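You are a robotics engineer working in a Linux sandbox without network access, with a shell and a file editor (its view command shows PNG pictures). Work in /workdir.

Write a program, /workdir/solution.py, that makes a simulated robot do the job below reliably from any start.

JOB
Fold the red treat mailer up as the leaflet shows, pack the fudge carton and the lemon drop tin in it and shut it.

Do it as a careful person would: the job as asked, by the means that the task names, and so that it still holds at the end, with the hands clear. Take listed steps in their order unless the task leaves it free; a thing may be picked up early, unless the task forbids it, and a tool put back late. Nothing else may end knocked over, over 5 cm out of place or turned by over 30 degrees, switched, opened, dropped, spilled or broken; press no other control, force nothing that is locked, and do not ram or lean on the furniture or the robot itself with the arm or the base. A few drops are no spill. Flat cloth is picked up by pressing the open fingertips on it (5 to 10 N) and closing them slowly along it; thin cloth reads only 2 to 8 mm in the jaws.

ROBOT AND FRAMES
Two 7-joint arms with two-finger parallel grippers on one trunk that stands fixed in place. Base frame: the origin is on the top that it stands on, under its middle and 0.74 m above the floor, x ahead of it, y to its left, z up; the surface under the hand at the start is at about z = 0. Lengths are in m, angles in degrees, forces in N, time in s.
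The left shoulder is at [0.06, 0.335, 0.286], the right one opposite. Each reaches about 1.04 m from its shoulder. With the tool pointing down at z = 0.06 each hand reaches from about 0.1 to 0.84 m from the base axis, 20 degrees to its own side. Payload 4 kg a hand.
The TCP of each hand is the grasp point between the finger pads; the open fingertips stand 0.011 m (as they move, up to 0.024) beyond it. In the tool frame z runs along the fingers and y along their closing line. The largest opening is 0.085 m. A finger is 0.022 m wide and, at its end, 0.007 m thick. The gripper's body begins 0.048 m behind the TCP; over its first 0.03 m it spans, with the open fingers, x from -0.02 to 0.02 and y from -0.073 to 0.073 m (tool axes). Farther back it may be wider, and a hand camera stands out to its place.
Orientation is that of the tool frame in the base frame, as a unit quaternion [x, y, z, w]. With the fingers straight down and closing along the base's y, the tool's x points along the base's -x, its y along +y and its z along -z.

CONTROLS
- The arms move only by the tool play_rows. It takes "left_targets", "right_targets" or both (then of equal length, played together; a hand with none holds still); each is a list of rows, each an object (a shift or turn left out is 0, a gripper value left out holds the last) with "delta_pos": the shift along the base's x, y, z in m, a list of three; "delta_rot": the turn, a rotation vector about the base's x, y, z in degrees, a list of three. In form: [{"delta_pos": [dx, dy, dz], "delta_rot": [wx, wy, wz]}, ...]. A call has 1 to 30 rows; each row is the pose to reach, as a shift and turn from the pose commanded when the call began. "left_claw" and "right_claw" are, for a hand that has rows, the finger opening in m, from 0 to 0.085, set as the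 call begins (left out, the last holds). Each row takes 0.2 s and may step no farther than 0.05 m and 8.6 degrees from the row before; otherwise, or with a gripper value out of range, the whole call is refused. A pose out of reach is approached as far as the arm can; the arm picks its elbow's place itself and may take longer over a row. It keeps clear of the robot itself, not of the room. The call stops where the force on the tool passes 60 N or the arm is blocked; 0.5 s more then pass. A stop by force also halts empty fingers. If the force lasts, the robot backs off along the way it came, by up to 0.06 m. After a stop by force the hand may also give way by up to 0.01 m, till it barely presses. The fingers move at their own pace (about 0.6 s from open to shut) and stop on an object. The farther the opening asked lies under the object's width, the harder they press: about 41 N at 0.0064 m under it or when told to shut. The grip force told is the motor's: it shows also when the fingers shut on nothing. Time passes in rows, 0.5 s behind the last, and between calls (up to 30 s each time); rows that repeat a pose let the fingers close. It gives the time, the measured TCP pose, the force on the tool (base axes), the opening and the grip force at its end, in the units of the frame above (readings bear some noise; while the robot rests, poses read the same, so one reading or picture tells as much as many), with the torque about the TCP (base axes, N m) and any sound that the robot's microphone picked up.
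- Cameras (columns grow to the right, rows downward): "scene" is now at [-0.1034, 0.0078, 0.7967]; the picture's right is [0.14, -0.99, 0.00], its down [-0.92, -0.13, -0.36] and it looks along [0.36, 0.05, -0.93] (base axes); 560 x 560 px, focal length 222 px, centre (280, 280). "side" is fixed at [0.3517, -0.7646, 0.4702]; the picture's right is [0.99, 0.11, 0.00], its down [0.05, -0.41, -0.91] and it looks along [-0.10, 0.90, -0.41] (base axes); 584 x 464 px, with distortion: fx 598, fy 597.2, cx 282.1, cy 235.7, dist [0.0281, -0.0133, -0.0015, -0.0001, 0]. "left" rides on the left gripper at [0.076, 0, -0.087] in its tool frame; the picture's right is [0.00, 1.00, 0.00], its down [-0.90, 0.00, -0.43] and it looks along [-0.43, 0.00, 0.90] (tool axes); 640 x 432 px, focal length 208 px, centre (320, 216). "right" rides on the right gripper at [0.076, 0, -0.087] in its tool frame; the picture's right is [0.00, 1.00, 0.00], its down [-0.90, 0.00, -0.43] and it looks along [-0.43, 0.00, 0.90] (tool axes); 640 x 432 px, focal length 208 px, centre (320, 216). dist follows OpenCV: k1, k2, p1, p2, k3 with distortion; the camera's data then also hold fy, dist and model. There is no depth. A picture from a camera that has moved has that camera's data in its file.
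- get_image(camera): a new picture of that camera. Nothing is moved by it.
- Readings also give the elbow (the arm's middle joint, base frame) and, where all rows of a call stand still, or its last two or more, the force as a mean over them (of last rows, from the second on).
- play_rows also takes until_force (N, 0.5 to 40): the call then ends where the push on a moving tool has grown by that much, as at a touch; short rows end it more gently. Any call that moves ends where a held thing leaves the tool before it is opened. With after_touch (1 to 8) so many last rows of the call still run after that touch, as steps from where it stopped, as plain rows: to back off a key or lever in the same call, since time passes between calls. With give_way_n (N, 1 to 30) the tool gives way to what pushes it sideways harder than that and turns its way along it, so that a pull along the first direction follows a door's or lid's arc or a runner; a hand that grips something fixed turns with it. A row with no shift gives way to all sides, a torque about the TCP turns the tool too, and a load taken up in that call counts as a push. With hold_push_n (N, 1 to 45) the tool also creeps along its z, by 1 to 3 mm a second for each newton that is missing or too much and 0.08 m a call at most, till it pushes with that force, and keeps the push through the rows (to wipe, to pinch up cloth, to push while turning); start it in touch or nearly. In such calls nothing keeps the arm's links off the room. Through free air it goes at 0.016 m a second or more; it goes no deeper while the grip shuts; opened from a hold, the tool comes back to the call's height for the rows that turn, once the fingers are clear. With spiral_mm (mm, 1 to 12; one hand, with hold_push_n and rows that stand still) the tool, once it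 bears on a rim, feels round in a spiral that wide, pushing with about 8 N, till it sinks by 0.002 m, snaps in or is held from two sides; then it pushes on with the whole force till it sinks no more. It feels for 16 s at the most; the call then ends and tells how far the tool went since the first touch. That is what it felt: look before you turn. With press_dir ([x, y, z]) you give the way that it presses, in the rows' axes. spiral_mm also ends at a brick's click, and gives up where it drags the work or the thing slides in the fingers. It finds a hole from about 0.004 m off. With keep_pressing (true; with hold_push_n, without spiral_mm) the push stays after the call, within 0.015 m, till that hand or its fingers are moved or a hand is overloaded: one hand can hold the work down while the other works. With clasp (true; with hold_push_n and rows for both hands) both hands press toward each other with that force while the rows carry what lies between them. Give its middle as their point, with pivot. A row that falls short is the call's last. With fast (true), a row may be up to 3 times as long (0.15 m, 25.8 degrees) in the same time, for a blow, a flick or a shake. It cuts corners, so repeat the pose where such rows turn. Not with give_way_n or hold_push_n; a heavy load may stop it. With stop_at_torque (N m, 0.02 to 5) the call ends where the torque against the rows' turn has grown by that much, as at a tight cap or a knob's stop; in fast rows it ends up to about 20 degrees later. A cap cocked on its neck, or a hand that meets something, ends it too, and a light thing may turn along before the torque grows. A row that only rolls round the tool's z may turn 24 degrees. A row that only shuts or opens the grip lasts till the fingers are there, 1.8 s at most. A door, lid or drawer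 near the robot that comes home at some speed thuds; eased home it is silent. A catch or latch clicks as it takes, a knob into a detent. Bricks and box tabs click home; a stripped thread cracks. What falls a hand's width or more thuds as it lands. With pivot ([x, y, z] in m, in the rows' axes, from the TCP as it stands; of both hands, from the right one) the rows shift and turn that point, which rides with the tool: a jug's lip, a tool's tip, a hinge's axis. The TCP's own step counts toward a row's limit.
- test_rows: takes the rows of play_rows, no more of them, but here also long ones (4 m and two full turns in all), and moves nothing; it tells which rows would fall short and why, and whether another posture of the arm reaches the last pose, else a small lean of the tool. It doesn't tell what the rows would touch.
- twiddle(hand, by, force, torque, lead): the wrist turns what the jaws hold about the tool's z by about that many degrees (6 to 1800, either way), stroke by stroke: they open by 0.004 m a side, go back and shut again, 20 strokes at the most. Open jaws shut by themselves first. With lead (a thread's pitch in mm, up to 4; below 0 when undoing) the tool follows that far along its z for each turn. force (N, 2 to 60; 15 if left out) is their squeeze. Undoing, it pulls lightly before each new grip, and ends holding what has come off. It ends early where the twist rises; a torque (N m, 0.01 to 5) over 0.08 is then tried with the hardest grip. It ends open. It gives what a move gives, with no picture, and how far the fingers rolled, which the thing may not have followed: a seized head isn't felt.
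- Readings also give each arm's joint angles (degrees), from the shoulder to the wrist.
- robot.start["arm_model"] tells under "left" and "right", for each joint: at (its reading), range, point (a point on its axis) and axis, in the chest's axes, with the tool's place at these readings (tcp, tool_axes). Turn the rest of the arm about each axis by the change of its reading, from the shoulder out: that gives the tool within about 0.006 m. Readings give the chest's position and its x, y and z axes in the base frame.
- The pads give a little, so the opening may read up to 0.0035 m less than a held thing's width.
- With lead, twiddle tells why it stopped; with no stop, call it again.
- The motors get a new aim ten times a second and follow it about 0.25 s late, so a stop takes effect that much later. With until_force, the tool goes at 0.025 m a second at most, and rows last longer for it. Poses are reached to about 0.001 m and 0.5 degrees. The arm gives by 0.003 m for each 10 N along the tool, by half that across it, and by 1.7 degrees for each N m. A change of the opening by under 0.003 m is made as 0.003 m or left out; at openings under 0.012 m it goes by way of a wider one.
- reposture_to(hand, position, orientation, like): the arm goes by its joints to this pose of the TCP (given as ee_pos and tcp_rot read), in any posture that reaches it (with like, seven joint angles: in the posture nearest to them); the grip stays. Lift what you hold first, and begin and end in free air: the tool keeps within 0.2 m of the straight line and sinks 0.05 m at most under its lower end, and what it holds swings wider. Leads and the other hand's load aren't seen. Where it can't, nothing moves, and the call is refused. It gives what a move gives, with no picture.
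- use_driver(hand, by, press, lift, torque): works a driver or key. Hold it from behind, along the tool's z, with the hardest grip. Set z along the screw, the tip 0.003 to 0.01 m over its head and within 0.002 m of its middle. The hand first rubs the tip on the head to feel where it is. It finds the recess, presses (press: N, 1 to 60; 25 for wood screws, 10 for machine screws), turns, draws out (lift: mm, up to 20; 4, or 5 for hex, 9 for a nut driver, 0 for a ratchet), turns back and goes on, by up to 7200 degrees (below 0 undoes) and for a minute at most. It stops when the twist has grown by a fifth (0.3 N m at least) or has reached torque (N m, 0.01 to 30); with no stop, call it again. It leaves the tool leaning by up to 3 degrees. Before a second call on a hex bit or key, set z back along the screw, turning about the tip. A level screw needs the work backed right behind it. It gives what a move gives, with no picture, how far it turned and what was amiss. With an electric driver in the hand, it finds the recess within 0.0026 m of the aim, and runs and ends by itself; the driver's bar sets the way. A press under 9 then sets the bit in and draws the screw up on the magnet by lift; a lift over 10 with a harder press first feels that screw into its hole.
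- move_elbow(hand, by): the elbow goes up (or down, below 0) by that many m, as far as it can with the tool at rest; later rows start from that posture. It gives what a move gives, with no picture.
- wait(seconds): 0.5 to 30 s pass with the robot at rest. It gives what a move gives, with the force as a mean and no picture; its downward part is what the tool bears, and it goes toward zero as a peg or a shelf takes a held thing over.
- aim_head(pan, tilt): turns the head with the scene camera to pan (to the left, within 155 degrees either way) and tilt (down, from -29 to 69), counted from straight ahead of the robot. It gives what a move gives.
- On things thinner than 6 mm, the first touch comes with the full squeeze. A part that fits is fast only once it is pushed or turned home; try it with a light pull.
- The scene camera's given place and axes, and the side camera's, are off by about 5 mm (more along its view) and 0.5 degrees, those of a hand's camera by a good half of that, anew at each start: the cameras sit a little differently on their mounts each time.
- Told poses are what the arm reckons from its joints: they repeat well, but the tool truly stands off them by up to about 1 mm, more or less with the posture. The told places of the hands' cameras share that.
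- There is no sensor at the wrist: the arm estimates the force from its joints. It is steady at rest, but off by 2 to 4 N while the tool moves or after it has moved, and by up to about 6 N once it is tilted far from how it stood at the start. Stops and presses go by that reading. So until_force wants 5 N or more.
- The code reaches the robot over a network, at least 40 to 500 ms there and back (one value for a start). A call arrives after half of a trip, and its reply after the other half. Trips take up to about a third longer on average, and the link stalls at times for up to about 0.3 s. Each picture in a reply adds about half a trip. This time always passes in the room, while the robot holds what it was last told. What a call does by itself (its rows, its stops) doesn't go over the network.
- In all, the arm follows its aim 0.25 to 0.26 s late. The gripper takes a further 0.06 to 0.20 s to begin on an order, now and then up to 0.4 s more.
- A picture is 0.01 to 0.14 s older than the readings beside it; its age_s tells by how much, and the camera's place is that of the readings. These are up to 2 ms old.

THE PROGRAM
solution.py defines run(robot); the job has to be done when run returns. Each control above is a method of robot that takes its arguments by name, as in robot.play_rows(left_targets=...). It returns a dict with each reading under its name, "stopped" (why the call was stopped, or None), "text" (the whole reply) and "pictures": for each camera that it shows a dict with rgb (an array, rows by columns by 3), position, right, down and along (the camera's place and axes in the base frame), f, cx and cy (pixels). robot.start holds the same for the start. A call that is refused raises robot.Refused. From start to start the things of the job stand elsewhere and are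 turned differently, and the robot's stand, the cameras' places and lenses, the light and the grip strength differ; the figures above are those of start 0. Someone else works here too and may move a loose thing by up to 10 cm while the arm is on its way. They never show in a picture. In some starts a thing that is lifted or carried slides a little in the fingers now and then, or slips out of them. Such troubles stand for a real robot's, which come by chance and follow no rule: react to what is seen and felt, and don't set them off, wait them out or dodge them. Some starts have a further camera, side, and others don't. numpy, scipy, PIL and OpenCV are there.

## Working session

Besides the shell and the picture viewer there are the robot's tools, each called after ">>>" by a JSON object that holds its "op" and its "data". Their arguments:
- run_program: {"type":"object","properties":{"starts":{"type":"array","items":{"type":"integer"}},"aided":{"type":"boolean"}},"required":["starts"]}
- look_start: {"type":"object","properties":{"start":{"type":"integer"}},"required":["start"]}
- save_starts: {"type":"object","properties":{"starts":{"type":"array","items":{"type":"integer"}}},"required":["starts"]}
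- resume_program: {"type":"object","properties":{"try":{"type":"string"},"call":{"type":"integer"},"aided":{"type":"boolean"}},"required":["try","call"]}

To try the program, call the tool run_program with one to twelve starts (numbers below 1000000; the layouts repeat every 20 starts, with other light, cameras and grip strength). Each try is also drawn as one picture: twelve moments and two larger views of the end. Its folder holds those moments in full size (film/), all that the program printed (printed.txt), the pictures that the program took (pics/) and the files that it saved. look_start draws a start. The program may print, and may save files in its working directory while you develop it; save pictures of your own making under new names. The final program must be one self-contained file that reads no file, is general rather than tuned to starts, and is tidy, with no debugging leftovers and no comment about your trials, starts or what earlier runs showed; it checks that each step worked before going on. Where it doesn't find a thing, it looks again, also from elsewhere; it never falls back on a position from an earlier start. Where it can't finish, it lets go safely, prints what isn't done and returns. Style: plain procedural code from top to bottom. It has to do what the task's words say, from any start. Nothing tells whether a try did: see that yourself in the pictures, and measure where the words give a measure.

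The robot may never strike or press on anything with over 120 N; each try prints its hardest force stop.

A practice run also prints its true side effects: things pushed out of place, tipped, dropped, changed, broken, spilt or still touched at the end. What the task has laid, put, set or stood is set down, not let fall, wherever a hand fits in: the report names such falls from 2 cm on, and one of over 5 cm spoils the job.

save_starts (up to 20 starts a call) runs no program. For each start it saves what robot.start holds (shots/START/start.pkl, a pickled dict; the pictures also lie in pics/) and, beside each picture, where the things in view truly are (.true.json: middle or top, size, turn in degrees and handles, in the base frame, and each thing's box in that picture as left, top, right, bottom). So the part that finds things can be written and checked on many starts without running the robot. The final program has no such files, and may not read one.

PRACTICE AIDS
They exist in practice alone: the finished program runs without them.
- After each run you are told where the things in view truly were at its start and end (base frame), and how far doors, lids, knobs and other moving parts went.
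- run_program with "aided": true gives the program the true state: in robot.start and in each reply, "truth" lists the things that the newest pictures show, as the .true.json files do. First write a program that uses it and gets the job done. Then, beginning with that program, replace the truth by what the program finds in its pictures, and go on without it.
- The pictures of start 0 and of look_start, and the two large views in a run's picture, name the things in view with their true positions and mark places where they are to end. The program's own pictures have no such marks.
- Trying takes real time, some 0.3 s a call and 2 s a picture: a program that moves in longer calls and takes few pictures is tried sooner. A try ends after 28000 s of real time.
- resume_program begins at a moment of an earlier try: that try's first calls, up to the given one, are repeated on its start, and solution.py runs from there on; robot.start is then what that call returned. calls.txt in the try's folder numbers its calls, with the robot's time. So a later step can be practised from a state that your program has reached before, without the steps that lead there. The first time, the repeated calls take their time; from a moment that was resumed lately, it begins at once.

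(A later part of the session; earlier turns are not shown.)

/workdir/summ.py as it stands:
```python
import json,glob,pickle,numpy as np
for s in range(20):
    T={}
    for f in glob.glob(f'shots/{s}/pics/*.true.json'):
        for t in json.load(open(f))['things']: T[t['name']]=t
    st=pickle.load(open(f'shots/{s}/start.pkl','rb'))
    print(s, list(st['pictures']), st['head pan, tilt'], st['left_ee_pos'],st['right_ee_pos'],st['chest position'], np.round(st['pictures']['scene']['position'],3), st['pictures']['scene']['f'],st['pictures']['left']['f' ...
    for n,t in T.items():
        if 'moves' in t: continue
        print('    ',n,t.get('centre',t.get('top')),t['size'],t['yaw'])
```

>>> {"op": "run_program", "data": {"starts": [0], "aided": true}}

```text
start 0: the program ran to its end; ended at 17 s after 15 calls; force stops 0; side effects: none; picture: runs/002_start0/film.png
truly, at the start (base frame, m): red treat mailer middle [0.297, 0.115, 0.002], turned -28.0 degrees; fudge carton middle [0.249, -0.233, 0.009], turned -180.0 degrees; red treat mailer inside top [0.299, 0.119, 0.003], turned -28.0 degrees; lemon drop tin middle [0.233, -0.081, 0.009], turned 96.0 degrees; red treat mailer right back ear middle [0.433, 0.133, 0.002], turned to 0.0 degrees (shut 90.0, open 0.0); red treat mailer right lid wing middle [0.463, 0.209, 0.002], turned to 0.0 degrees (shut 90.0, open 0.0); red treat mailer right outer wall middle [0.405, 0.058, 0.002], turned to -0.0 degrees (shut 90.0, open 0.0); red treat mailer right wall top middle [0.434, 0.043, 0.002], turned to -0.0 degrees (shut 90.0, open 0.0); mailer leaflet middle [0.681, 0.2, 0.133], turned -91.0 degrees; red treat mailer back wall middle [0.335, 0.187, 0.002], turned to -0.0 degrees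 (shut 90.0, open 0.0); red treat mailer right inner wall middle [0.462, 0.029, 0.002], turned to -0.0 degrees (shut 90.0, open 0.0); red treat mailer lid middle [0.371, 0.256, 0.002], turned to -0.0 degrees (shut 90.0, open 0.0); red treat mailer right front ear middle [0.36, -0.007, 0.002], turned to -0.0 degrees (shut 90.0, open 0.0); red treat mailer tuck flap middle [0.406, 0.323, 0.002], turned to -0.0 degrees (shut 90.0, open 0.0); red treat mailer front wall middle [0.26, 0.044, 0.002], turned to 0.0 degrees (shut 90.0, open 0.0); red treat mailer left back ear middle [0.234, 0.238, 0.002], turned to 0.0 degrees (shut 90.0, open 0.0)
truly, at the end (base frame, m): red treat mailer middle [0.297, 0.115, 0.002], turned -28.0 degrees; fudge carton middle [0.249, -0.233, 0.009], turned -180.0 degrees; red treat mailer inside top [0.299, 0.119, 0.003], turned -28.0 degrees; lemon drop tin middle [0.233, -0.081, 0.009], turned 96.0 degrees; red treat mailer back wall middle [0.335, 0.187, 0.002], turned to -0.0 degrees (shut 90.0, open 0.0); red treat mailer lid middle [0.371, 0.256, 0.002], turned to -0.0 degrees (shut 90.0, open 0.0); red treat mailer right back ear middle [0.433, 0.133, 0.002], turned to 0.0 degrees (shut 90.0, open 0.0); red treat mailer left back ear middle [0.234, 0.238, 0.002], turned to 0.0 degrees (shut 90.0, open 0.0); red treat mailer right outer wall middle [0.405, 0.058, 0.002], turned to -0.0 degrees (shut 90.0, open 0.0); red treat mailer front wall middle [0.26, 0.044, 0.002], turned to 0.0 degrees (shut 90.0, open 0.0); red treat mailer right lid wing middle [0.463, 0.209, 0.002], turned to 0.0 degrees (shut 90.0, open 0.0); red treat mailer left outer wall middle [0.189, 0.172, 0.002], turned to -0.0 degrees (shut 90.0, open 0.0);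 red treat mailer left lid wing middle [0.28, 0.305, 0.002], turned to 0.0 degrees (shut 90.0, open 0.0); red treat mailer right wall top middle [0.434, 0.043, 0.002], turned to -0.0 degrees (shut 90.0, open 0.0); red treat mailer right front ear middle [0.36, -0.007, 0.002], turned to -0.0 degrees (shut 90.0, open 0.0); red treat mailer left wall top middle [0.16, 0.187, 0.002], turned to -0.0 degrees (shut 90.0, open 0.0)
truly, parts that move: red treat mailer right back ear turns from 90 (shut) to 0 (open) degrees: 0 at the start, 0 to 0 on the way, 0 at the end; red treat mailer right lid wing turns from 90 (shut) to 0 (open) degrees: 0 at the start, 0 to 0 on the way, 0 at the end; red treat mailer right outer wall turns from 90 (shut) to 0 (open) degrees: -0 at the start, -0 to -0 on the way, -0 at the end; red treat mailer right wall top turns from 90 (shut) to 0 (open) degrees: -0 at the start, -0 to -0 on the way, -0 at the end; red treat mailer back wall turns from 90 (shut) to 0 (open) degrees: -0 at the start, -0 to -0 on the way, -0 at the end; red treat mailer right inner wall turns from 90 (shut) to 0 (open) degrees: -0 at the start, -0 to -0 on the way, -0 at the end; red treat mailer lid turns from 90 (shut) to 0 (open) degrees: -0 at the start, -0 to -0 on the way, -0 at the end; red treat mailer right front ear turns from 90 (shut) to 0 (open) degrees: -0 at the start, -0 to -0 on the way, -0 at the end
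pan, tilt: [7.8, 68.8]
[]
time_s: 8.6
left_ee_pos: [0.5399, 0.2004, 0.0998]
left_tcp_rot: [0.0, 0.976, 0.001, 0.216]
left_force: [1.2, -1.5, -0.1]
left_torque: [0.3, 0.22, 0.12]
left_gripper_width: 0.0853
left_grasp_force: 0.1
left_joint angles: [17.3, 30.3, -4.1, 118.7, 54.9, 12.9, 107.6]
left_elbow: [0.264, 0.272, 0.6492]
right_ee_pos: [0.4181, -0.1921, 0.3373]
right_tcp_rot: [0.0, 1.0, 0.001, 0.001]
right_force: [0.0, -0.2, -0.1]
right_torque: [0.02, -0.01, 0.02]
right_gripper_width: 0.0853
right_grasp_force: 0.0
right_joint angles: [-17.6, 15.7, -50.5, 88.5, 12.2, 81.3, 146.4]
right_elbow: [0.162, -0.3701, 0.692]
left joints allow a turn about the tool's z of: [80.0, -360.0]
chest position: [0.0001, 0.0001, 0.2858]
chest axes: [[1.0, 0.0, 0.0], [0.0, 1.0, 0.0], [0.0, 0.0, 1.0]]
head pan, tilt: [7.8, 68.8]
[]
time_s: 12.0
left_ee_pos: [0.3302, 0.1601, 0.1497]
left_tcp_rot: [0.0, 0.976, -0.002, -0.217]
left_force: [1.1, 1.5, -0.5]
left_torque: [-0.23, 0.27, 0.26]
left_gripper_width: 0.0853
left_grasp_force: 0.1
left_joint angles: [-4.1, 36.8, -40.4, 103.4, 9.4, 68.8, 140.4]
left_elbow: [0.3081, 0.354, 0.625]
right_ee_pos: [0.4181, -0.1921, 0.3372]
right_tcp_rot: [0.0, 1.0, 0.001, 0.001]
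right_force: [0.0, -0.1, 0.0]
right_torque: [0.01, 0.0, 0.02]
right_gripper_width: 0.0853
right_grasp_force: 0.1
right_joint angles: [-17.6, 15.8, -50.5, 88.5, 12.2, 81.3, 146.4]
right_elbow: [0.162, -0.371, 0.6919]
left joints allow a turn about the tool's z of: [100.0, -360.0]
chest position: [0.0001, 0.0001, 0.2858]
chest axes: [[1.0, 0.0, 0.0], [0.0, 1.0, 0.0], [0.0, 0.0, 1.0]]
head pan, tilt: [7.8, 68.8]
[]
time_s: 14.2
left_ee_pos: [0.3302, 0.1602, 0.1498]
left_tcp_rot: [0.0, 0.976, -0.002, -0.217]
left_force: [1.3, 1.5, -0.4]
left_mean force: [1.17, 1.42, -0.46]
left_torque: [-0.24, 0.28, 0.24]
left_gripper_width: 0.0
left_grasp_force: 32.5
left_joint angles: [-4.1, 36.8, -40.4, 103.4, 9.4, 68.8, 140.4]
left_elbow: [0.3078, 0.355, 0.625]
right_ee_pos: [0.4181, -0.1921, 0.3372]
right_tcp_rot: [0.0, 1.0, 0.001, 0.001]
right_force: [0.1, -0.2, 0.0]
right_mean force: [0.08, -0.01, -0.1]
right_torque: [0.02, 0.01, -0.01]
right_gripper_width: 0.0853
right_grasp_force: 0.1
right_joint angles: [-17.6, 15.8, -50.5, 88.5, 12.2, 81.3, 146.4]
right_elbow: [0.1619, -0.3699, 0.692]
left joints allow a turn about the tool's z of: [100.0, -360.0]
chest position: [0.0001, 0.0001, 0.2858]
chest axes: [[1.0, 0.0, 0.0], [0.0, 1.0, 0.0], [0.0, 0.0, 1.0]]
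head pan, tilt: [7.8, 68.8]
[]
```

```bash
cd /workdir; ls -R runs/002_start0; cat runs/002_start0/calls.txt; python3 -c "
from PIL import Image
import glob
f=sorted(glob.glob('runs/002_start0/pics/*left.png'))
print(f)
W=Image.new('RGB',(1920,1296))
for i,n in enumerate(f[1:5]):
    W.paste(Image.open(n).rotate(180).resize((960,648),Image.LANCZOS),((i%2)*960,(i//2)*648))
W.save('v.png')
"
```

```text
runs/002_start0:
calls.txt
film
film.png
pics
printed.txt
solution.py

runs/002_start0/film:
00_0s.png
01_0s.png
02_6s.png
03_6s.png
04_6s.png
05_12s.png
06_12s.png
07_17s.png
08_17s.png
09_17s.png
10_17s.png
11_17s.png

runs/002_start0/pics:
000_left.json
000_left.png
000_right.json
000_right.png
000_scene.json
000_scene.png
000_side.json
000_side.png
002_left.json
002_left.png
004_left.json
004_left.png
007_left.json
007_left.png
009_left.json
009_left.png
012_left.json
012_left.png
015_left.json
015_left.png
016_side.json
016_side.png
017_scene.json
017_scene.png
1 1.7 s play_rows
2 2.0 s get_image
3 3.5 s play_rows
4 3.8 s get_image
5 6.5 s play_rows
6 6.9 s get_image
7 8.6 s play_rows
8 8.9 s get_image
9 12.0 s play_rows
10 12.3 s get_image
11 14.2 s play_rows
12 15.9 s wait
13 16.2 s get_image
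14 16.5 s get_image
15 16.9 s get_image
['runs/002_start0/pics/000_left.png', 'runs/002_start0/pics/002_left.png', 'runs/002_start0/pics/004_left.png', 'runs/002_start0/pics/007_left.png', 'runs/002_start0/pics/009_left.png', 'runs/002_start0/pics/012_left.png', 'runs/002_start0/pics/015_left.png']
```

View /workdir/v.png

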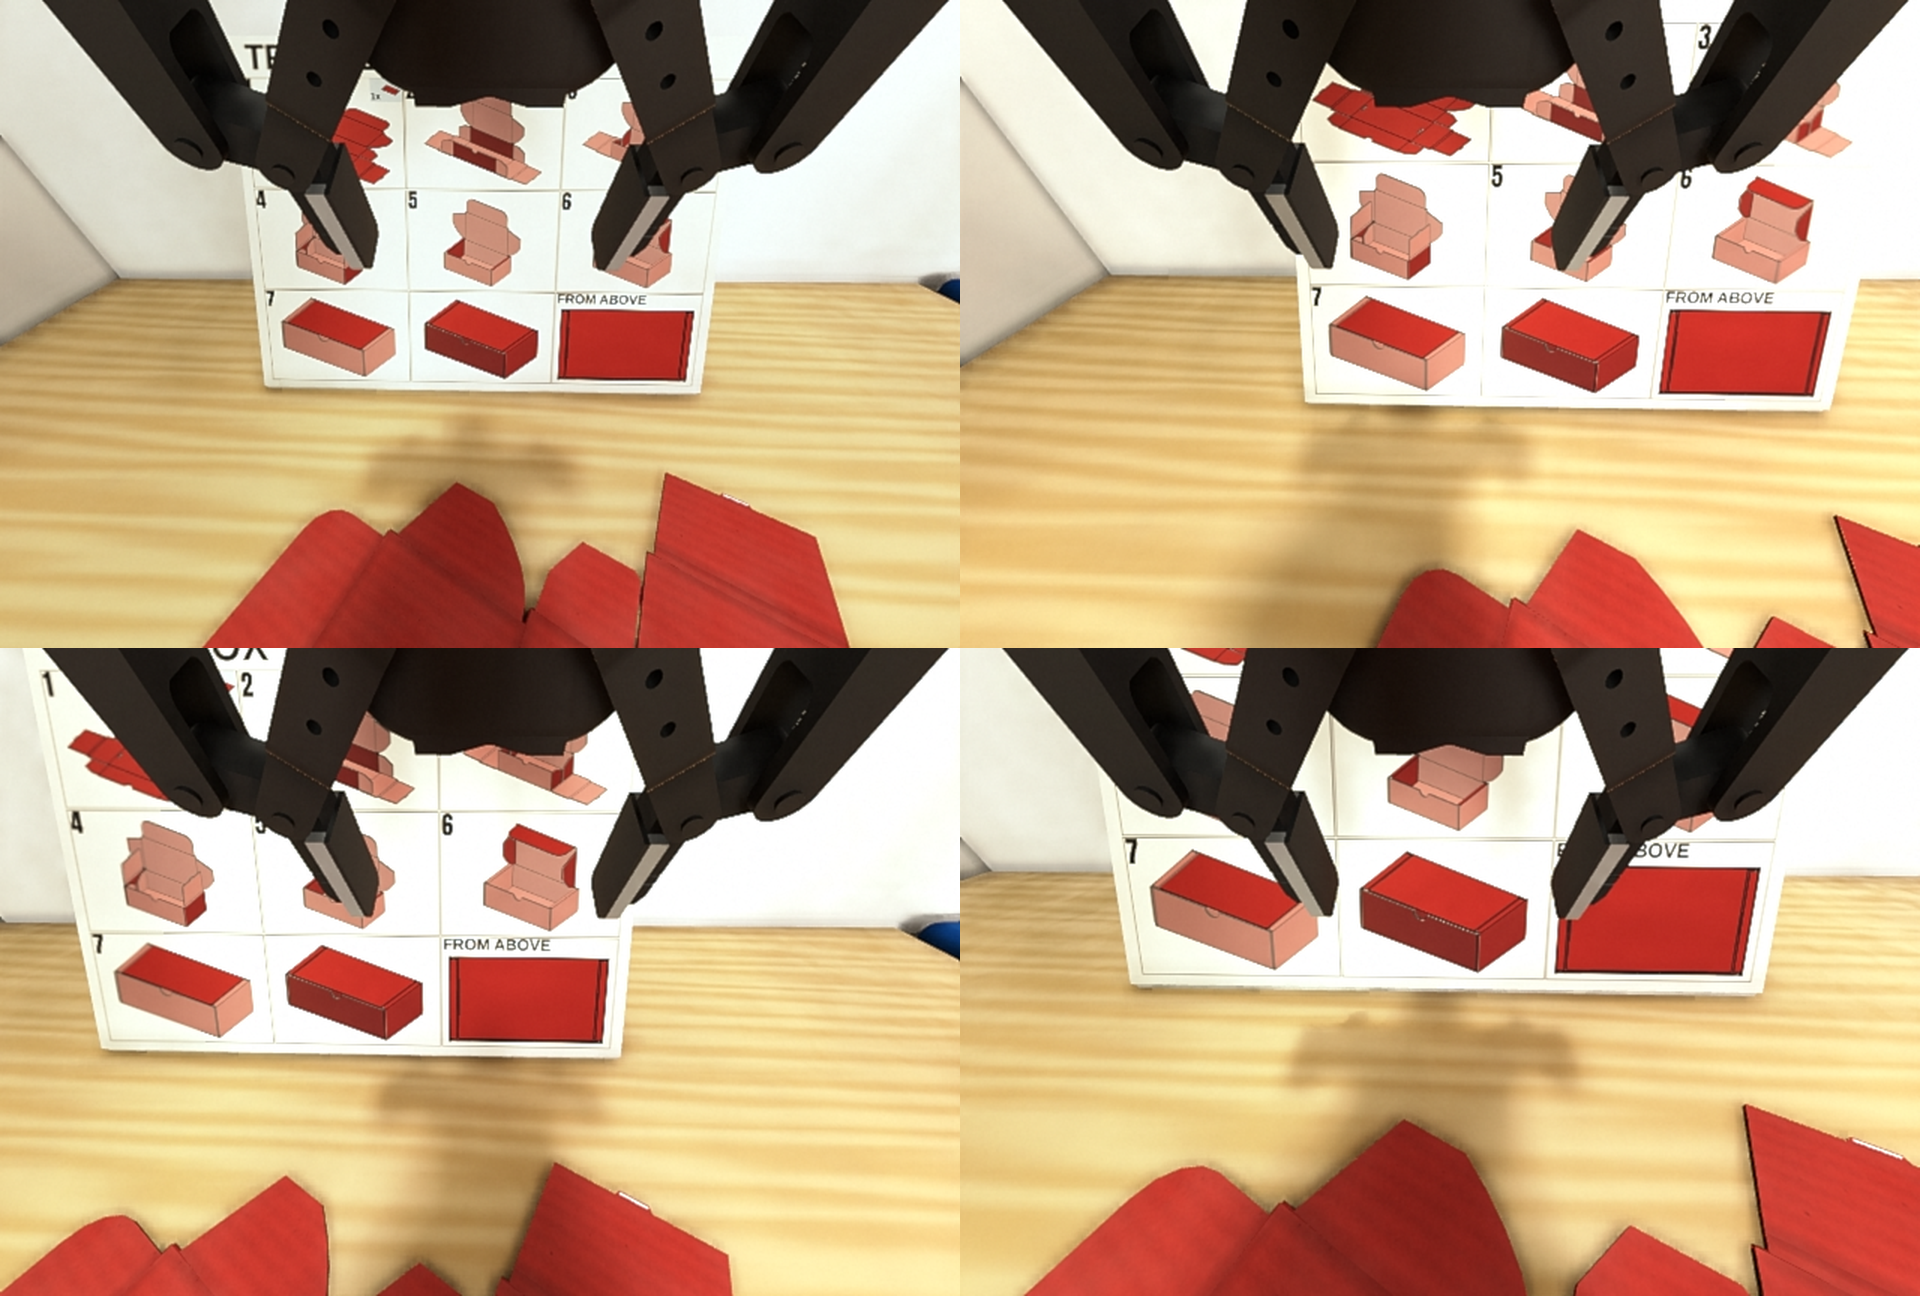

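```bash
cd /workdir; cat > solution.py <<'E'
import numpy as np
from scipy.spatial.transform import Rotation as Ro
from PIL import Image
import pickle,json
def run(robot):
    r=robot.start
    cur={h:(np.array(r[h+'_ee_pos']),Ro.from_quat(r[h+'_tcp_rot'])) for h in('left','right')}
    def go(h,p,R,**k):
        p0,R0=cur[h]
        rv=(R*R0.inv()).as_rotvec(degrees=True)
        n=int(max(np.linalg.norm(p-p0)/0.04,np.linalg.norm(rv)/8))+1
        rows=[dict(delta_pos=list((p-p0)*(i+1)/n),delta_rot=list(rv*(i+1)/n)) for i in range(n)]
        r=robot.play_rows(**{h+'_targets':rows},**k)
        cur[h]=(p,R)
        return r
    T={}
    def img(c):
        r=robot.get_image(camera=c)
        for t in r['truth']: T[t['name']]=t
    D=Ro.from_quat([0,1,0,0])
    for y in (0.33,0.2,0.07):
        go('left',np.array([0.64,y,0.30]),Ro.from_euler('y',-55,degrees=True)*D,left_claw=0.085)
        img('left')
    for x,y,z in [(0.40,0.15,0.22),(0.34,0.08,0.1),(0.46,0.08,0.08),(0.48,0.24,0.08),(0.36,0.26,0.08),(0.26,0.2,0.08)]:
        go('left',np.array([x,y,z]),Ro.from_euler('z',-28,degrees=True)*D)
        img('left')
    json.dump(T,open('T.json','w'))
E
```

```text
(no output)
```

>>> {"op": "run_program", "data": {"starts": [0], "aided": true}}

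```text
start 0: the program ran to its end; ended at 21 s after 18 calls; force stops 0; side effects: none; picture: runs/003_start0/film.png
truly, at the start (base frame, m): red treat mailer middle [0.297, 0.115, 0.002], turned -28.0 degrees; fudge carton middle [0.249, -0.233, 0.009], turned -180.0 degrees; red treat mailer inside top [0.299, 0.119, 0.003], turned -28.0 degrees; lemon drop tin middle [0.233, -0.081, 0.009], turned 96.0 degrees; red treat mailer right back ear middle [0.433, 0.133, 0.002], turned to 0.0 degrees (shut 90.0, open 0.0); red treat mailer right lid wing middle [0.463, 0.209, 0.002], turned to 0.0 degrees (shut 90.0, open 0.0); red treat mailer right outer wall middle [0.405, 0.058, 0.002], turned to -0.0 degrees (shut 90.0, open 0.0); red treat mailer right wall top middle [0.434, 0.043, 0.002], turned to -0.0 degrees (shut 90.0, open 0.0); mailer leaflet middle [0.681, 0.2, 0.133], turned -91.0 degrees; red treat mailer back wall middle [0.335, 0.187, 0.002], turned to -0.0 degrees (shut 90.0, open 0.0); red treat mailer right inner wall middle [0.462, 0.029, 0.002], turned to -0.0 degrees (shut 90.0, open 0.0); red treat mailer lid middle [0.371, 0.256, 0.002], turned to -0.0 degrees (shut 90.0, open 0.0); red treat mailer right front ear middle [0.36, -0.007, 0.002], turned to -0.0 degrees (shut 90.0, open 0.0); red treat mailer tuck flap middle [0.406, 0.323, 0.002], turned to -0.0 degrees (shut 90.0, open 0.0); red treat mailer front wall middle [0.26, 0.044, 0.002], turned to 0.0 degrees (shut 90.0, open 0.0); red treat mailer left back ear middle [0.234, 0.238, 0.002], turned to 0.0 degrees (shut 90.0, open 0.0)
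truly, at the end (base frame, m): red treat mailer middle [0.297, 0.115, 0.002], turned -28.0 degrees; fudge carton middle [0.249, -0.233, 0.009], turned -180.0 degrees; red treat mailer inside top [0.299, 0.119, 0.003], turned -28.0 degrees; lemon drop tin middle [0.233, -0.081, 0.009], turned 96.0 degrees; red treat mailer left back ear middle [0.234, 0.238, 0.002], turned to 0.0 degrees (shut 90.0, open 0.0); red treat mailer back wall middle [0.335, 0.187, 0.002], turned to -0.0 degrees (shut 90.0, open 0.0); red treat mailer left outer wall middle [0.189, 0.172, 0.002], turned to -0.0 degrees (shut 90.0, open 0.0); red treat mailer left wall top middle [0.16, 0.187, 0.002], turned to -0.0 degrees (shut 90.0, open 0.0); red treat mailer left lid wing middle [0.28, 0.305, 0.002], turned to 0.0 degrees (shut 90.0, open 0.0); red treat mailer lid middle [0.371, 0.256, 0.002], turned to -0.0 degrees (shut 90.0, open 0.0); red treat mailer left inner wall middle [0.132, 0.202, 0.002], turned to -0.0 degrees (shut 90.0, open 0.0); red treat mailer left front ear middle [0.161, 0.098, 0.002], turned to -0.0 degrees (shut 90.0, open 0.0); red treat mailer front wall middle [0.26, 0.044, 0.002], turned to 0.0 degrees (shut 90.0, open 0.0); red treat mailer right back ear middle [0.433, 0.133, 0.002], turned to 0.0 degrees (shut 90.0, open 0.0); red treat mailer tuck flap middle [0.406, 0.323, 0.002], turned to -0.0 degrees (shut 90.0, open 0.0); red treat mailer right lid wing middle [0.463, 0.209, 0.002], turned to 0.0 degrees (shut 90.0, open 0.0)
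truly, parts that move: red treat mailer right back ear turns from 90 (shut) to 0 (open) degrees: 0 at the start, 0 to 0 on the way, 0 at the end; red treat mailer right lid wing turns from 90 (shut) to 0 (open) degrees: 0 at the start, 0 to 0 on the way, 0 at the end; red treat mailer right outer wall turns from 90 (shut) to 0 (open) degrees: -0 at the start, -0 to -0 on the way, -0 at the end; red treat mailer right wall top turns from 90 (shut) to 0 (open) degrees: -0 at the start, -0 to -0 on the way, -0 at the end; red treat mailer back wall turns from 90 (shut) to 0 (open) degrees: -0 at the start, -0 to -0 on the way, -0 at the end; red treat mailer right inner wall turns from 90 (shut) to 0 (open) degrees: -0 at the start, -0 to -0 on the way, -0 at the end; red treat mailer lid turns from 90 (shut) to 0 (open) degrees: -0 at the start, -0 to -0 on the way, -0 at the end; red treat mailer right front ear turns from 90 (shut) to 0 (open) degrees: -0 at the start, -0 to -0 on the way, -0 at the end
```

```bash
cd /workdir; ls runs/003_start0; python3 -c "
from PIL import Image
import glob,json,numpy as np
f=sorted(glob.glob('runs/003_start0/pics/*left.png'))
W=Image.new('RGB',(1500,1500))
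for i,n in enumerate(f[1:4]):
    W.paste(Image.open(n).rotate(180).crop((70,150,570,400)).resize((1000,500),Image.LANCZOS),(0,i*500))
W.crop((0,0,1000,1500)).save('v.png')
T={}
for s in range(20):
  for f in glob.glob(f'shots/{s}/pics/*.true.json'):
    th=json.load(open(f))['things']
    m=[t for t in th if t['name']=='red treat mailer']
    if not m: continue
    m=m[0]; a=np.radians(m['yaw']);R=np.array([[np.cos(a),np.sin(a),0],[-np.sin(a),np.cos(a),0],[0,0,1]]);c=np.array(m['centre'])*[1,1,0]
    for t in th:
      if 'moves' in t:
        T.setdefault(t['name'],[]).append(np.r_[R@(t['centre']-c),R@(t['pivot']-c),R@(np.array(t.get('handles',[c])[0])-c)])
for n in sorted(T): print(n[17:].ljust(18),len(T[n]),np.round(np.mean(T[n],0)*1000,1))
"
```

```text
T.json
calls.txt
film
film.png
pics
printed.txt
solution.py
back wall          72 [-0.1 80.5  2.  -0.1 51.3  2.   0.   0.   0. ]
front wall         48 [ -0.1 -80.3   2.   -0.2 -51.6   2.    0.    0.    0. ]
left back ear      68 [-112.5   78.9    2.   -90.1   81.2    2.  -129.5   75.2    2. ]
left front ear     44 [-112.7  -79.     2.   -90.   -81.1    2.  -129.7  -75.2    2. ]
left inner wall    52 [-1.863e+02  1.000e-01  2.000e+00 -1.581e+02  1.000e-01  2.000e+00
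 -2.072e+02  1.000e-01  2.000e+00]
left lid wing      52 [-103.1  159.6    2.   -82.1  157.7    2.  -123.1  169.8    2. ]
left outer wall    60 [-1.227e+02 -1.000e-01  2.000e+00 -9.340e+01 -0.000e+00  2.000e+00
  0.000e+00  0.000e+00  0.000e+00]
left wall top      56 [-1.550e+02  1.000e-01  2.000e+00 -1.513e+02  1.000e-01  2.000e+00
  0.000e+00  0.000e+00  0.000e+00]
lid                56 [-1.000e-01  1.592e+02  2.000e+00 -1.000e-01  1.094e+02  2.000e+00
  0.000e+00  0.000e+00  0.000e+00]
right back ear     72 [112.3  78.9   2.   89.8  81.1   2.  129.2  75.2   2. ]
right front ear    44 [112.3 -79.    2.   89.7 -81.3   2.  129.5 -75.2   2. ]
right inner wall   60 [ 1.863e+02  0.000e+00  2.000e+00  1.580e+02 -1.000e-01  2.000e+00
  2.070e+02  1.000e-01  2.000e+00]
right lid wing     52 [103.  159.6   2.   81.8 157.7   2.  122.8 170.1   2. ]
right outer wall   52 [122.2  -0.    2.   93.2  -0.    2.    0.    0.    0. ]
right wall top     56 [154.7  -0.2   2.  151.2   0.2   2.    0.    0.    0. ]
tuck flap          48 [-3.000e-01  2.345e+02  2.000e+00 -2.000e-01  2.091e+02  2.000e+00
 -4.000e-01  2.522e+02  2.000e+00]
```

View /workdir/v.png

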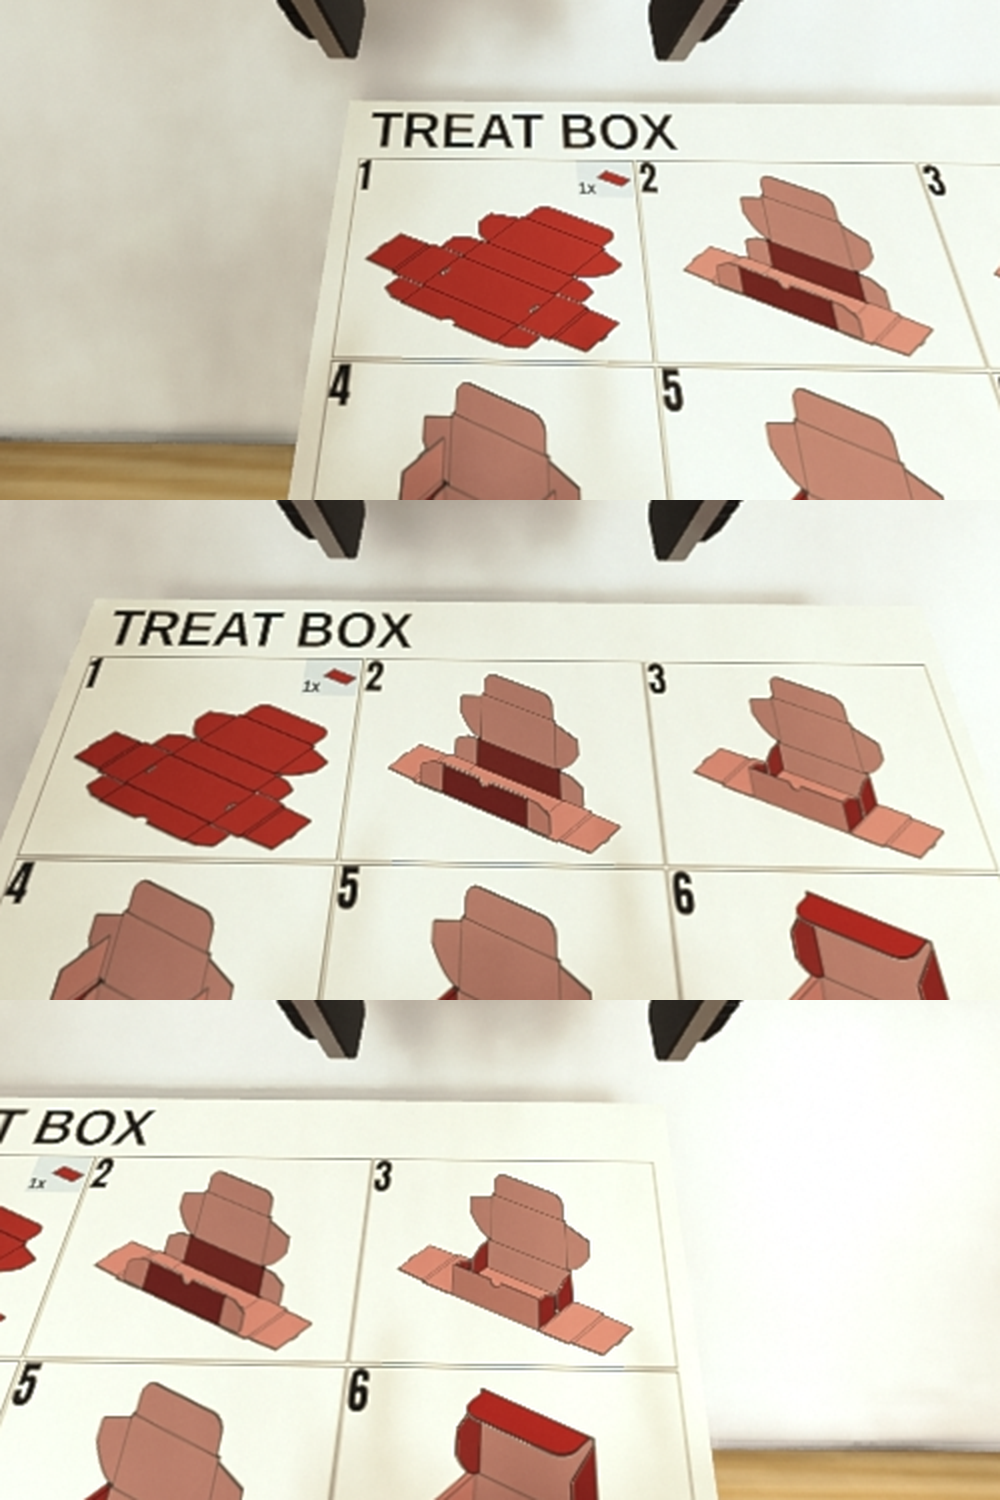

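```bash
cd /workdir; cat > dev/ortho.py <<'E'
import numpy as np,cv2,json,glob,sys
from PIL import Image
def load(f):
    c=json.load(open(f[:-4]+'.json')); c['rgb']=np.array(Image.open(f).convert('RGB')); return c
def proj(c,P):
    d=P-np.array(c['position']); z=d@np.array(c['along'])
    x=d@np.array(c['right'])/z; y=d@np.array(c['down'])/z
    if 'dist' in c:
        k1,k2,p1,p2,k3=c['dist']; r=x*x+y*y; g=1+k1*r+k2*r*r+k3*r**3
        x,y=x*g+2*p1*x*y+p2*(r+2*x*x), y*g+p1*(r+2*y*y)+2*p2*x*y
    return np.stack([c['cx']+c['f']*x,c['cy']+c.get('fy',c['f'])*y],-1),z
if __name__=='__main__':
    fs=sorted(glob.glob('runs/003_start0/pics/*left.png'))[4:]
    s=3
    X,Y=np.meshgrid(np.arange(-240*s,240*s)/s/1000,np.arange(280*s,-130*s,-1)/s/1000)
    a=np.radians(-27.7)
    P=np.stack([0.297+X*np.cos(a)-Y*np.sin(a),0.115+X*np.sin(a)+Y*np.cos(a),0*X+0.003],-1)
    best=np.full(X.shape,9.);out=np.zeros(X.shape+(3,),np.uint8)
    for f in fs:
        c=load(f);uv,z=proj(c,P)
        im=cv2.remap(c['rgb'],(uv[...,0]-.5).astype('f'),(uv[...,1]-.5).astype('f'),cv2.INTER_CUBIC)
        ok=(uv[...,0]>2)&(uv[...,0]<637)&(uv[...,1]>2)&(uv[...,1]<245)
        d=np.linalg.norm(P-c['position'],axis=-1)
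        m=ok&(d<best);out[m]=im[m];best[m]=d[m]
    for x in range(-240,240,20):
        cv2.line(out,((x+240)*s,0),((x+240)*s,2000),(0,0,255) if x%100==0 else (130,130,255),1); cv2.putText(out,str(x),((x+240)*s+2,12),0,.4,(0,0,0))
    for y in range(-120,280,20):
        cv2.line(out,(0,(280-y)*s),(2000,(280-y)*s),(0,0,255) if y%100==0 else (130,130,255),1); cv2.putText(out,str(y),(2,(280-y)*s-2),0,.4,(0,0,0))
    Image.fromarray(out).save('v.png')
E
python3 dev/ortho.py
```

```text
(no output)
```

View /workdir/v.png

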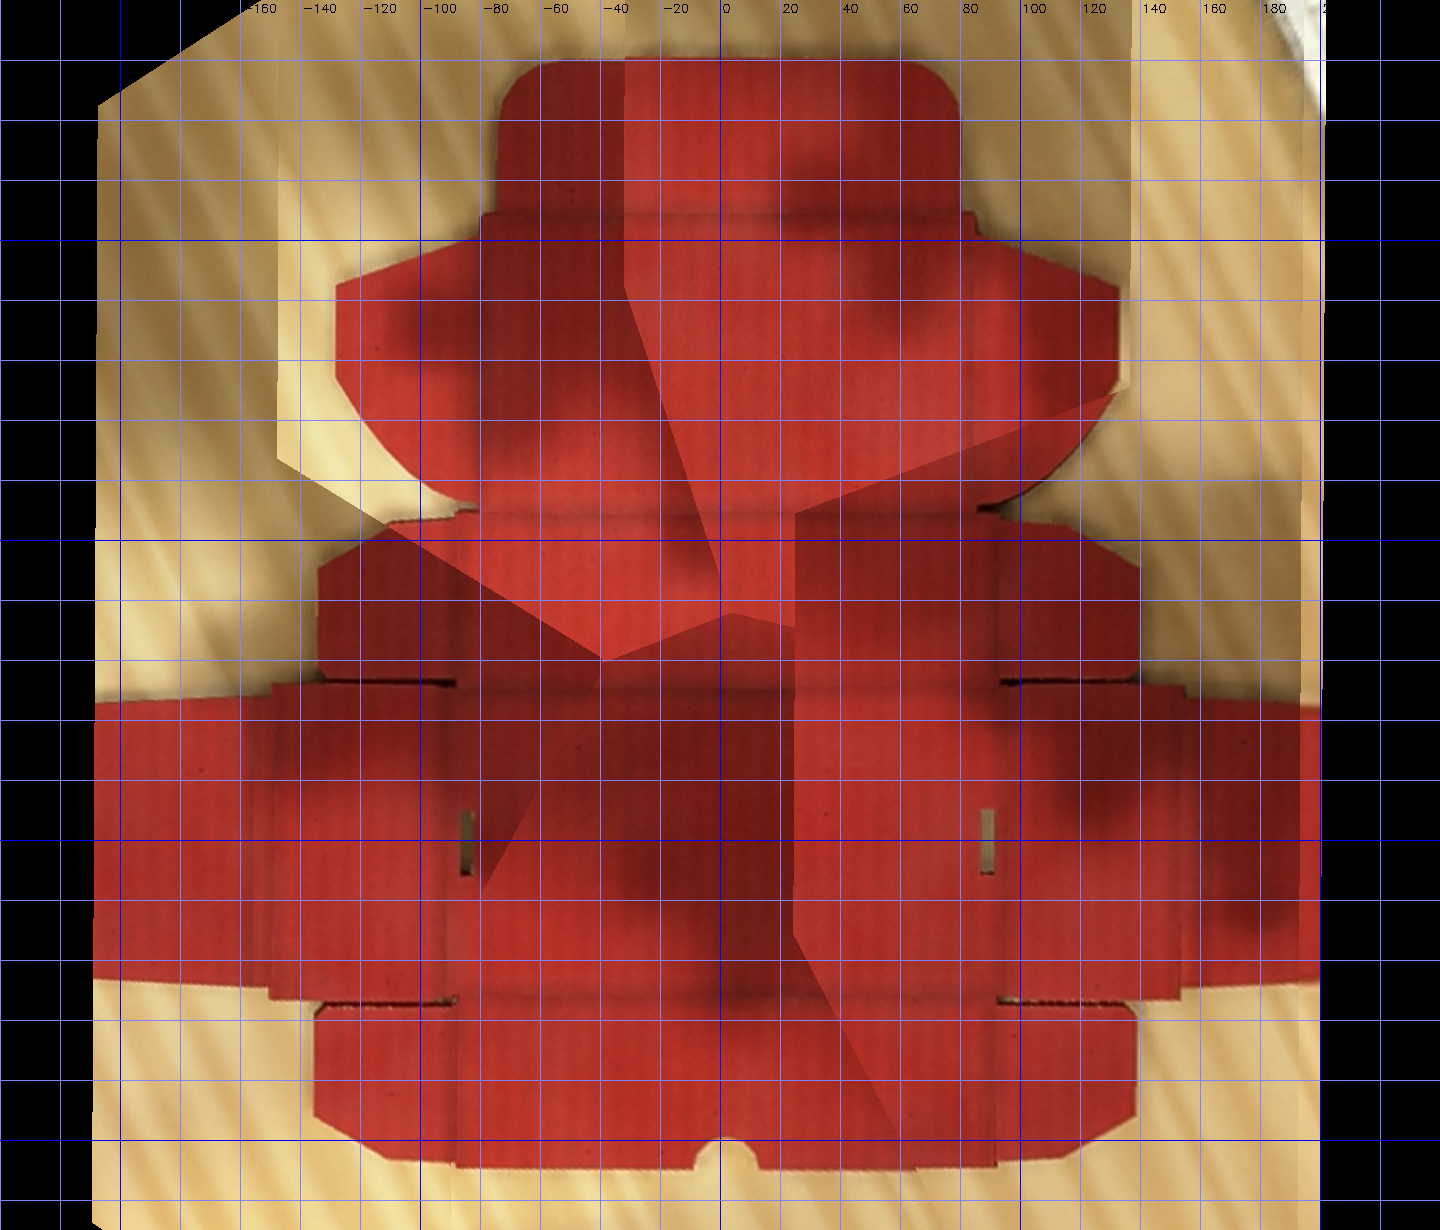

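```bash
cd /workdir; python3 -c "
import importlib
for m in 'numpy scipy cv2 PIL matplotlib numba mujoco'.split():
    try: print(m, importlib.import_module(m).__version__)
    except Exception as e: print(m,'-')
"
cat > dev/lib.py <<'E'
import numpy as np, json
from scipy.spatial.transform import Rotation as Ro
HANDS=('left','right')
S={}
def init(robot):
    S['robot']=robot; S['r']=robot.start; S['T']={}
    S['cmd']={h:meas(h) for h in HANDS}
    for t in robot.start.get('truth',[]) or []: S['T'][t['name']]=t
def meas(h):
    r=S['r']; return np.array(r[h+'_ee_pos']),Ro.from_quat(r[h+'_tcp_rot'])
def sync(h): S['cmd'][h]=meas(h)
def look(*cams):
    seen={}
    for c in cams:
        r=S['robot'].get_image(camera=c); S['r']=r
        for t in r.get('truth',[]) or []: S['T'][t['name']]=t; seen[t['name']]=t
    m=seen.get('red treat mailer')
    print('  LOOK t=%.0f'%r['time_s'],m and (m['centre'],m['yaw'],m['tilt']),{''.join(w[0] for w in n.split()[3:]) if len(n.split())>4 else n.split()[3]:round(t['now']) for n,t in sorted(seen.items()) if 'now' in t and abs(t['now'])>0.6})
def frame_truth():
    m=S['T']['red treat mailer']; c=np.array(m['centre'])*[1,1,0]
    S['B']=(c,Ro.from_euler('z',m['yaw'],degrees=True))
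def W(p): return S['B'][0]+S['B'][1].apply(np.array(p,float)/1000)
def toB(p): return S['B'][1].inv().apply(np.array(p)-S['B'][0])*1000
def ori(z,x):
    z=np.array(z,float);z/=np.linalg.norm(z);x=np.array(x,float);x-=z*(x@z);x/=np.linalg.norm(x)
    return Ro.from_matrix(np.array([x,np.cross(z,x),z]).T)
def tip(w):
    y=0.0075+w/2-0.0132
    return 0.011+np.sqrt(0.0575**2-y*y)-0.0442
def pose(p,z,x,off=(0,0,0)):
    R=S['B'][1]*ori(z,x)
    return W(p)-R.apply(np.array(off,float)/1000),R
def dense(start,way,step,turn):
    out=[];p0,R0=start
    for p,R in way:
        rv=(R*R0.inv()).as_rotvec()
        n=int(max(np.linalg.norm(p-p0)/step,np.degrees(np.linalg.norm(rv))/turn))+1
        out+=[(p0+(p-p0)*(i+1)/n,Ro.from_rotvec(rv*(i+1)/n)*R0) for i in range(n)]
        p0,R0=p,R
    return out
def move(step=0.04,turn=8,say='',**kw):
    ways={h:dense(S['cmd'][h],kw.pop(h),step,turn) for h in HANDS if h in kw}
    n=max(len(w) for w in ways.values())
    for h in ways: ways[h]+=[ways[h][-1]]*(n-len(ways[h]))
    i=0
    while i<n:
        j=min(n,i+30)
        rows={h+'_targets':[dict(delta_pos=[float(v) for v in p-S['cmd'][h][0]],delta_rot=[float(v) for v in (R*S['cmd'][h][1].inv()).as_rotvec(degrees=True)]) for p,R in ways[h][i:j]] for h in ways}
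        r=S['robot'].play_rows(**rows,**kw); S['r']=r
        for h in ways: S['cmd'][h]=ways[h][j-1]
        if r['stopped'] or 'hold_push_n' in kw or 'give_way_n' in kw:
            for h in ways: sync(h)
            if r['stopped']: break
        i=j
    for h in ways:
        p,R=meas(h); e=S['B'][1].inv().apply(p-ways[h][-1][0])*1000
        ea=np.degrees((R*ways[h][-1][1].inv()).magnitude())
        if say or r['stopped'] or np.linalg.norm(e)>3 or ea>2:
            print(say,h,'t=%.0f'%r['time_s'],'tcp',np.round(toB(p),1),'err',np.round(e,1),'%.1f'%ea,'F',np.round(S['B'][1].inv().apply(r[h+'_force']),1),'w',r[h+'_gripper_width'],r['stopped'] or '')
    return r
def still(h,n=1,**kw): return move(**{h:[S['cmd'][h]]*n},**kw)
def shift(h,d,**kw):
    p,R=S['cmd'][h]; return move(**{h:[(p+S['B'][1].apply(np.array(d,float)/1000),R)]},**kw)
def cs(a): return np.cos(np.radians(a)),np.sin(np.radians(a))
E
cat > mk.sh <<'E'
#!/bin/bash
cat dev/lib.py "$@" > solution.py
E
chmod +x mk.sh
cat > dev/e1.py <<'E'
def run(robot):
    init(robot); frame_truth()
    # start 10: lid toward robot; box +x = base +y
    T0=(0,0,24)
    hz=(-0.45,0,-1)
    move(left=[pose((65,10,60),hz,(1,0,0),T0)],right=[pose((-35,-125,80),(0.3,0,-1),(0,1,0),T0)],left_claw=0,right_claw=0,say='pre')
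    move(left=[pose((65,10,12),hz,(1,0,0),T0)],right=[pose((-35,-125,40),(0,0,-1),(0,1,0),T0)],say='pre2')
    r=shift('left',(0,0,-15),until_force=6,say='touchL'); print(r['text'])
    r=still('left',5,hold_push_n=15,keep_pressing=True,press_dir=[0,0,-1],say='hold'); print(r['text'])
    move(right=[pose((-35,-125,8),(0,0,-1),(0,1,0),T0)],say='pre3')
    shift('right',(0,0,-15),until_force=5,step=0.002,say='touchR')
    look('side','scene','left','right')
E
./mk.sh dev/e1.py
```

```text
numpy 2.3.5
scipy 1.16.1
cv2 4.12.0
PIL 12.3.0
matplotlib -
numba -
mujoco 3.10.0
```

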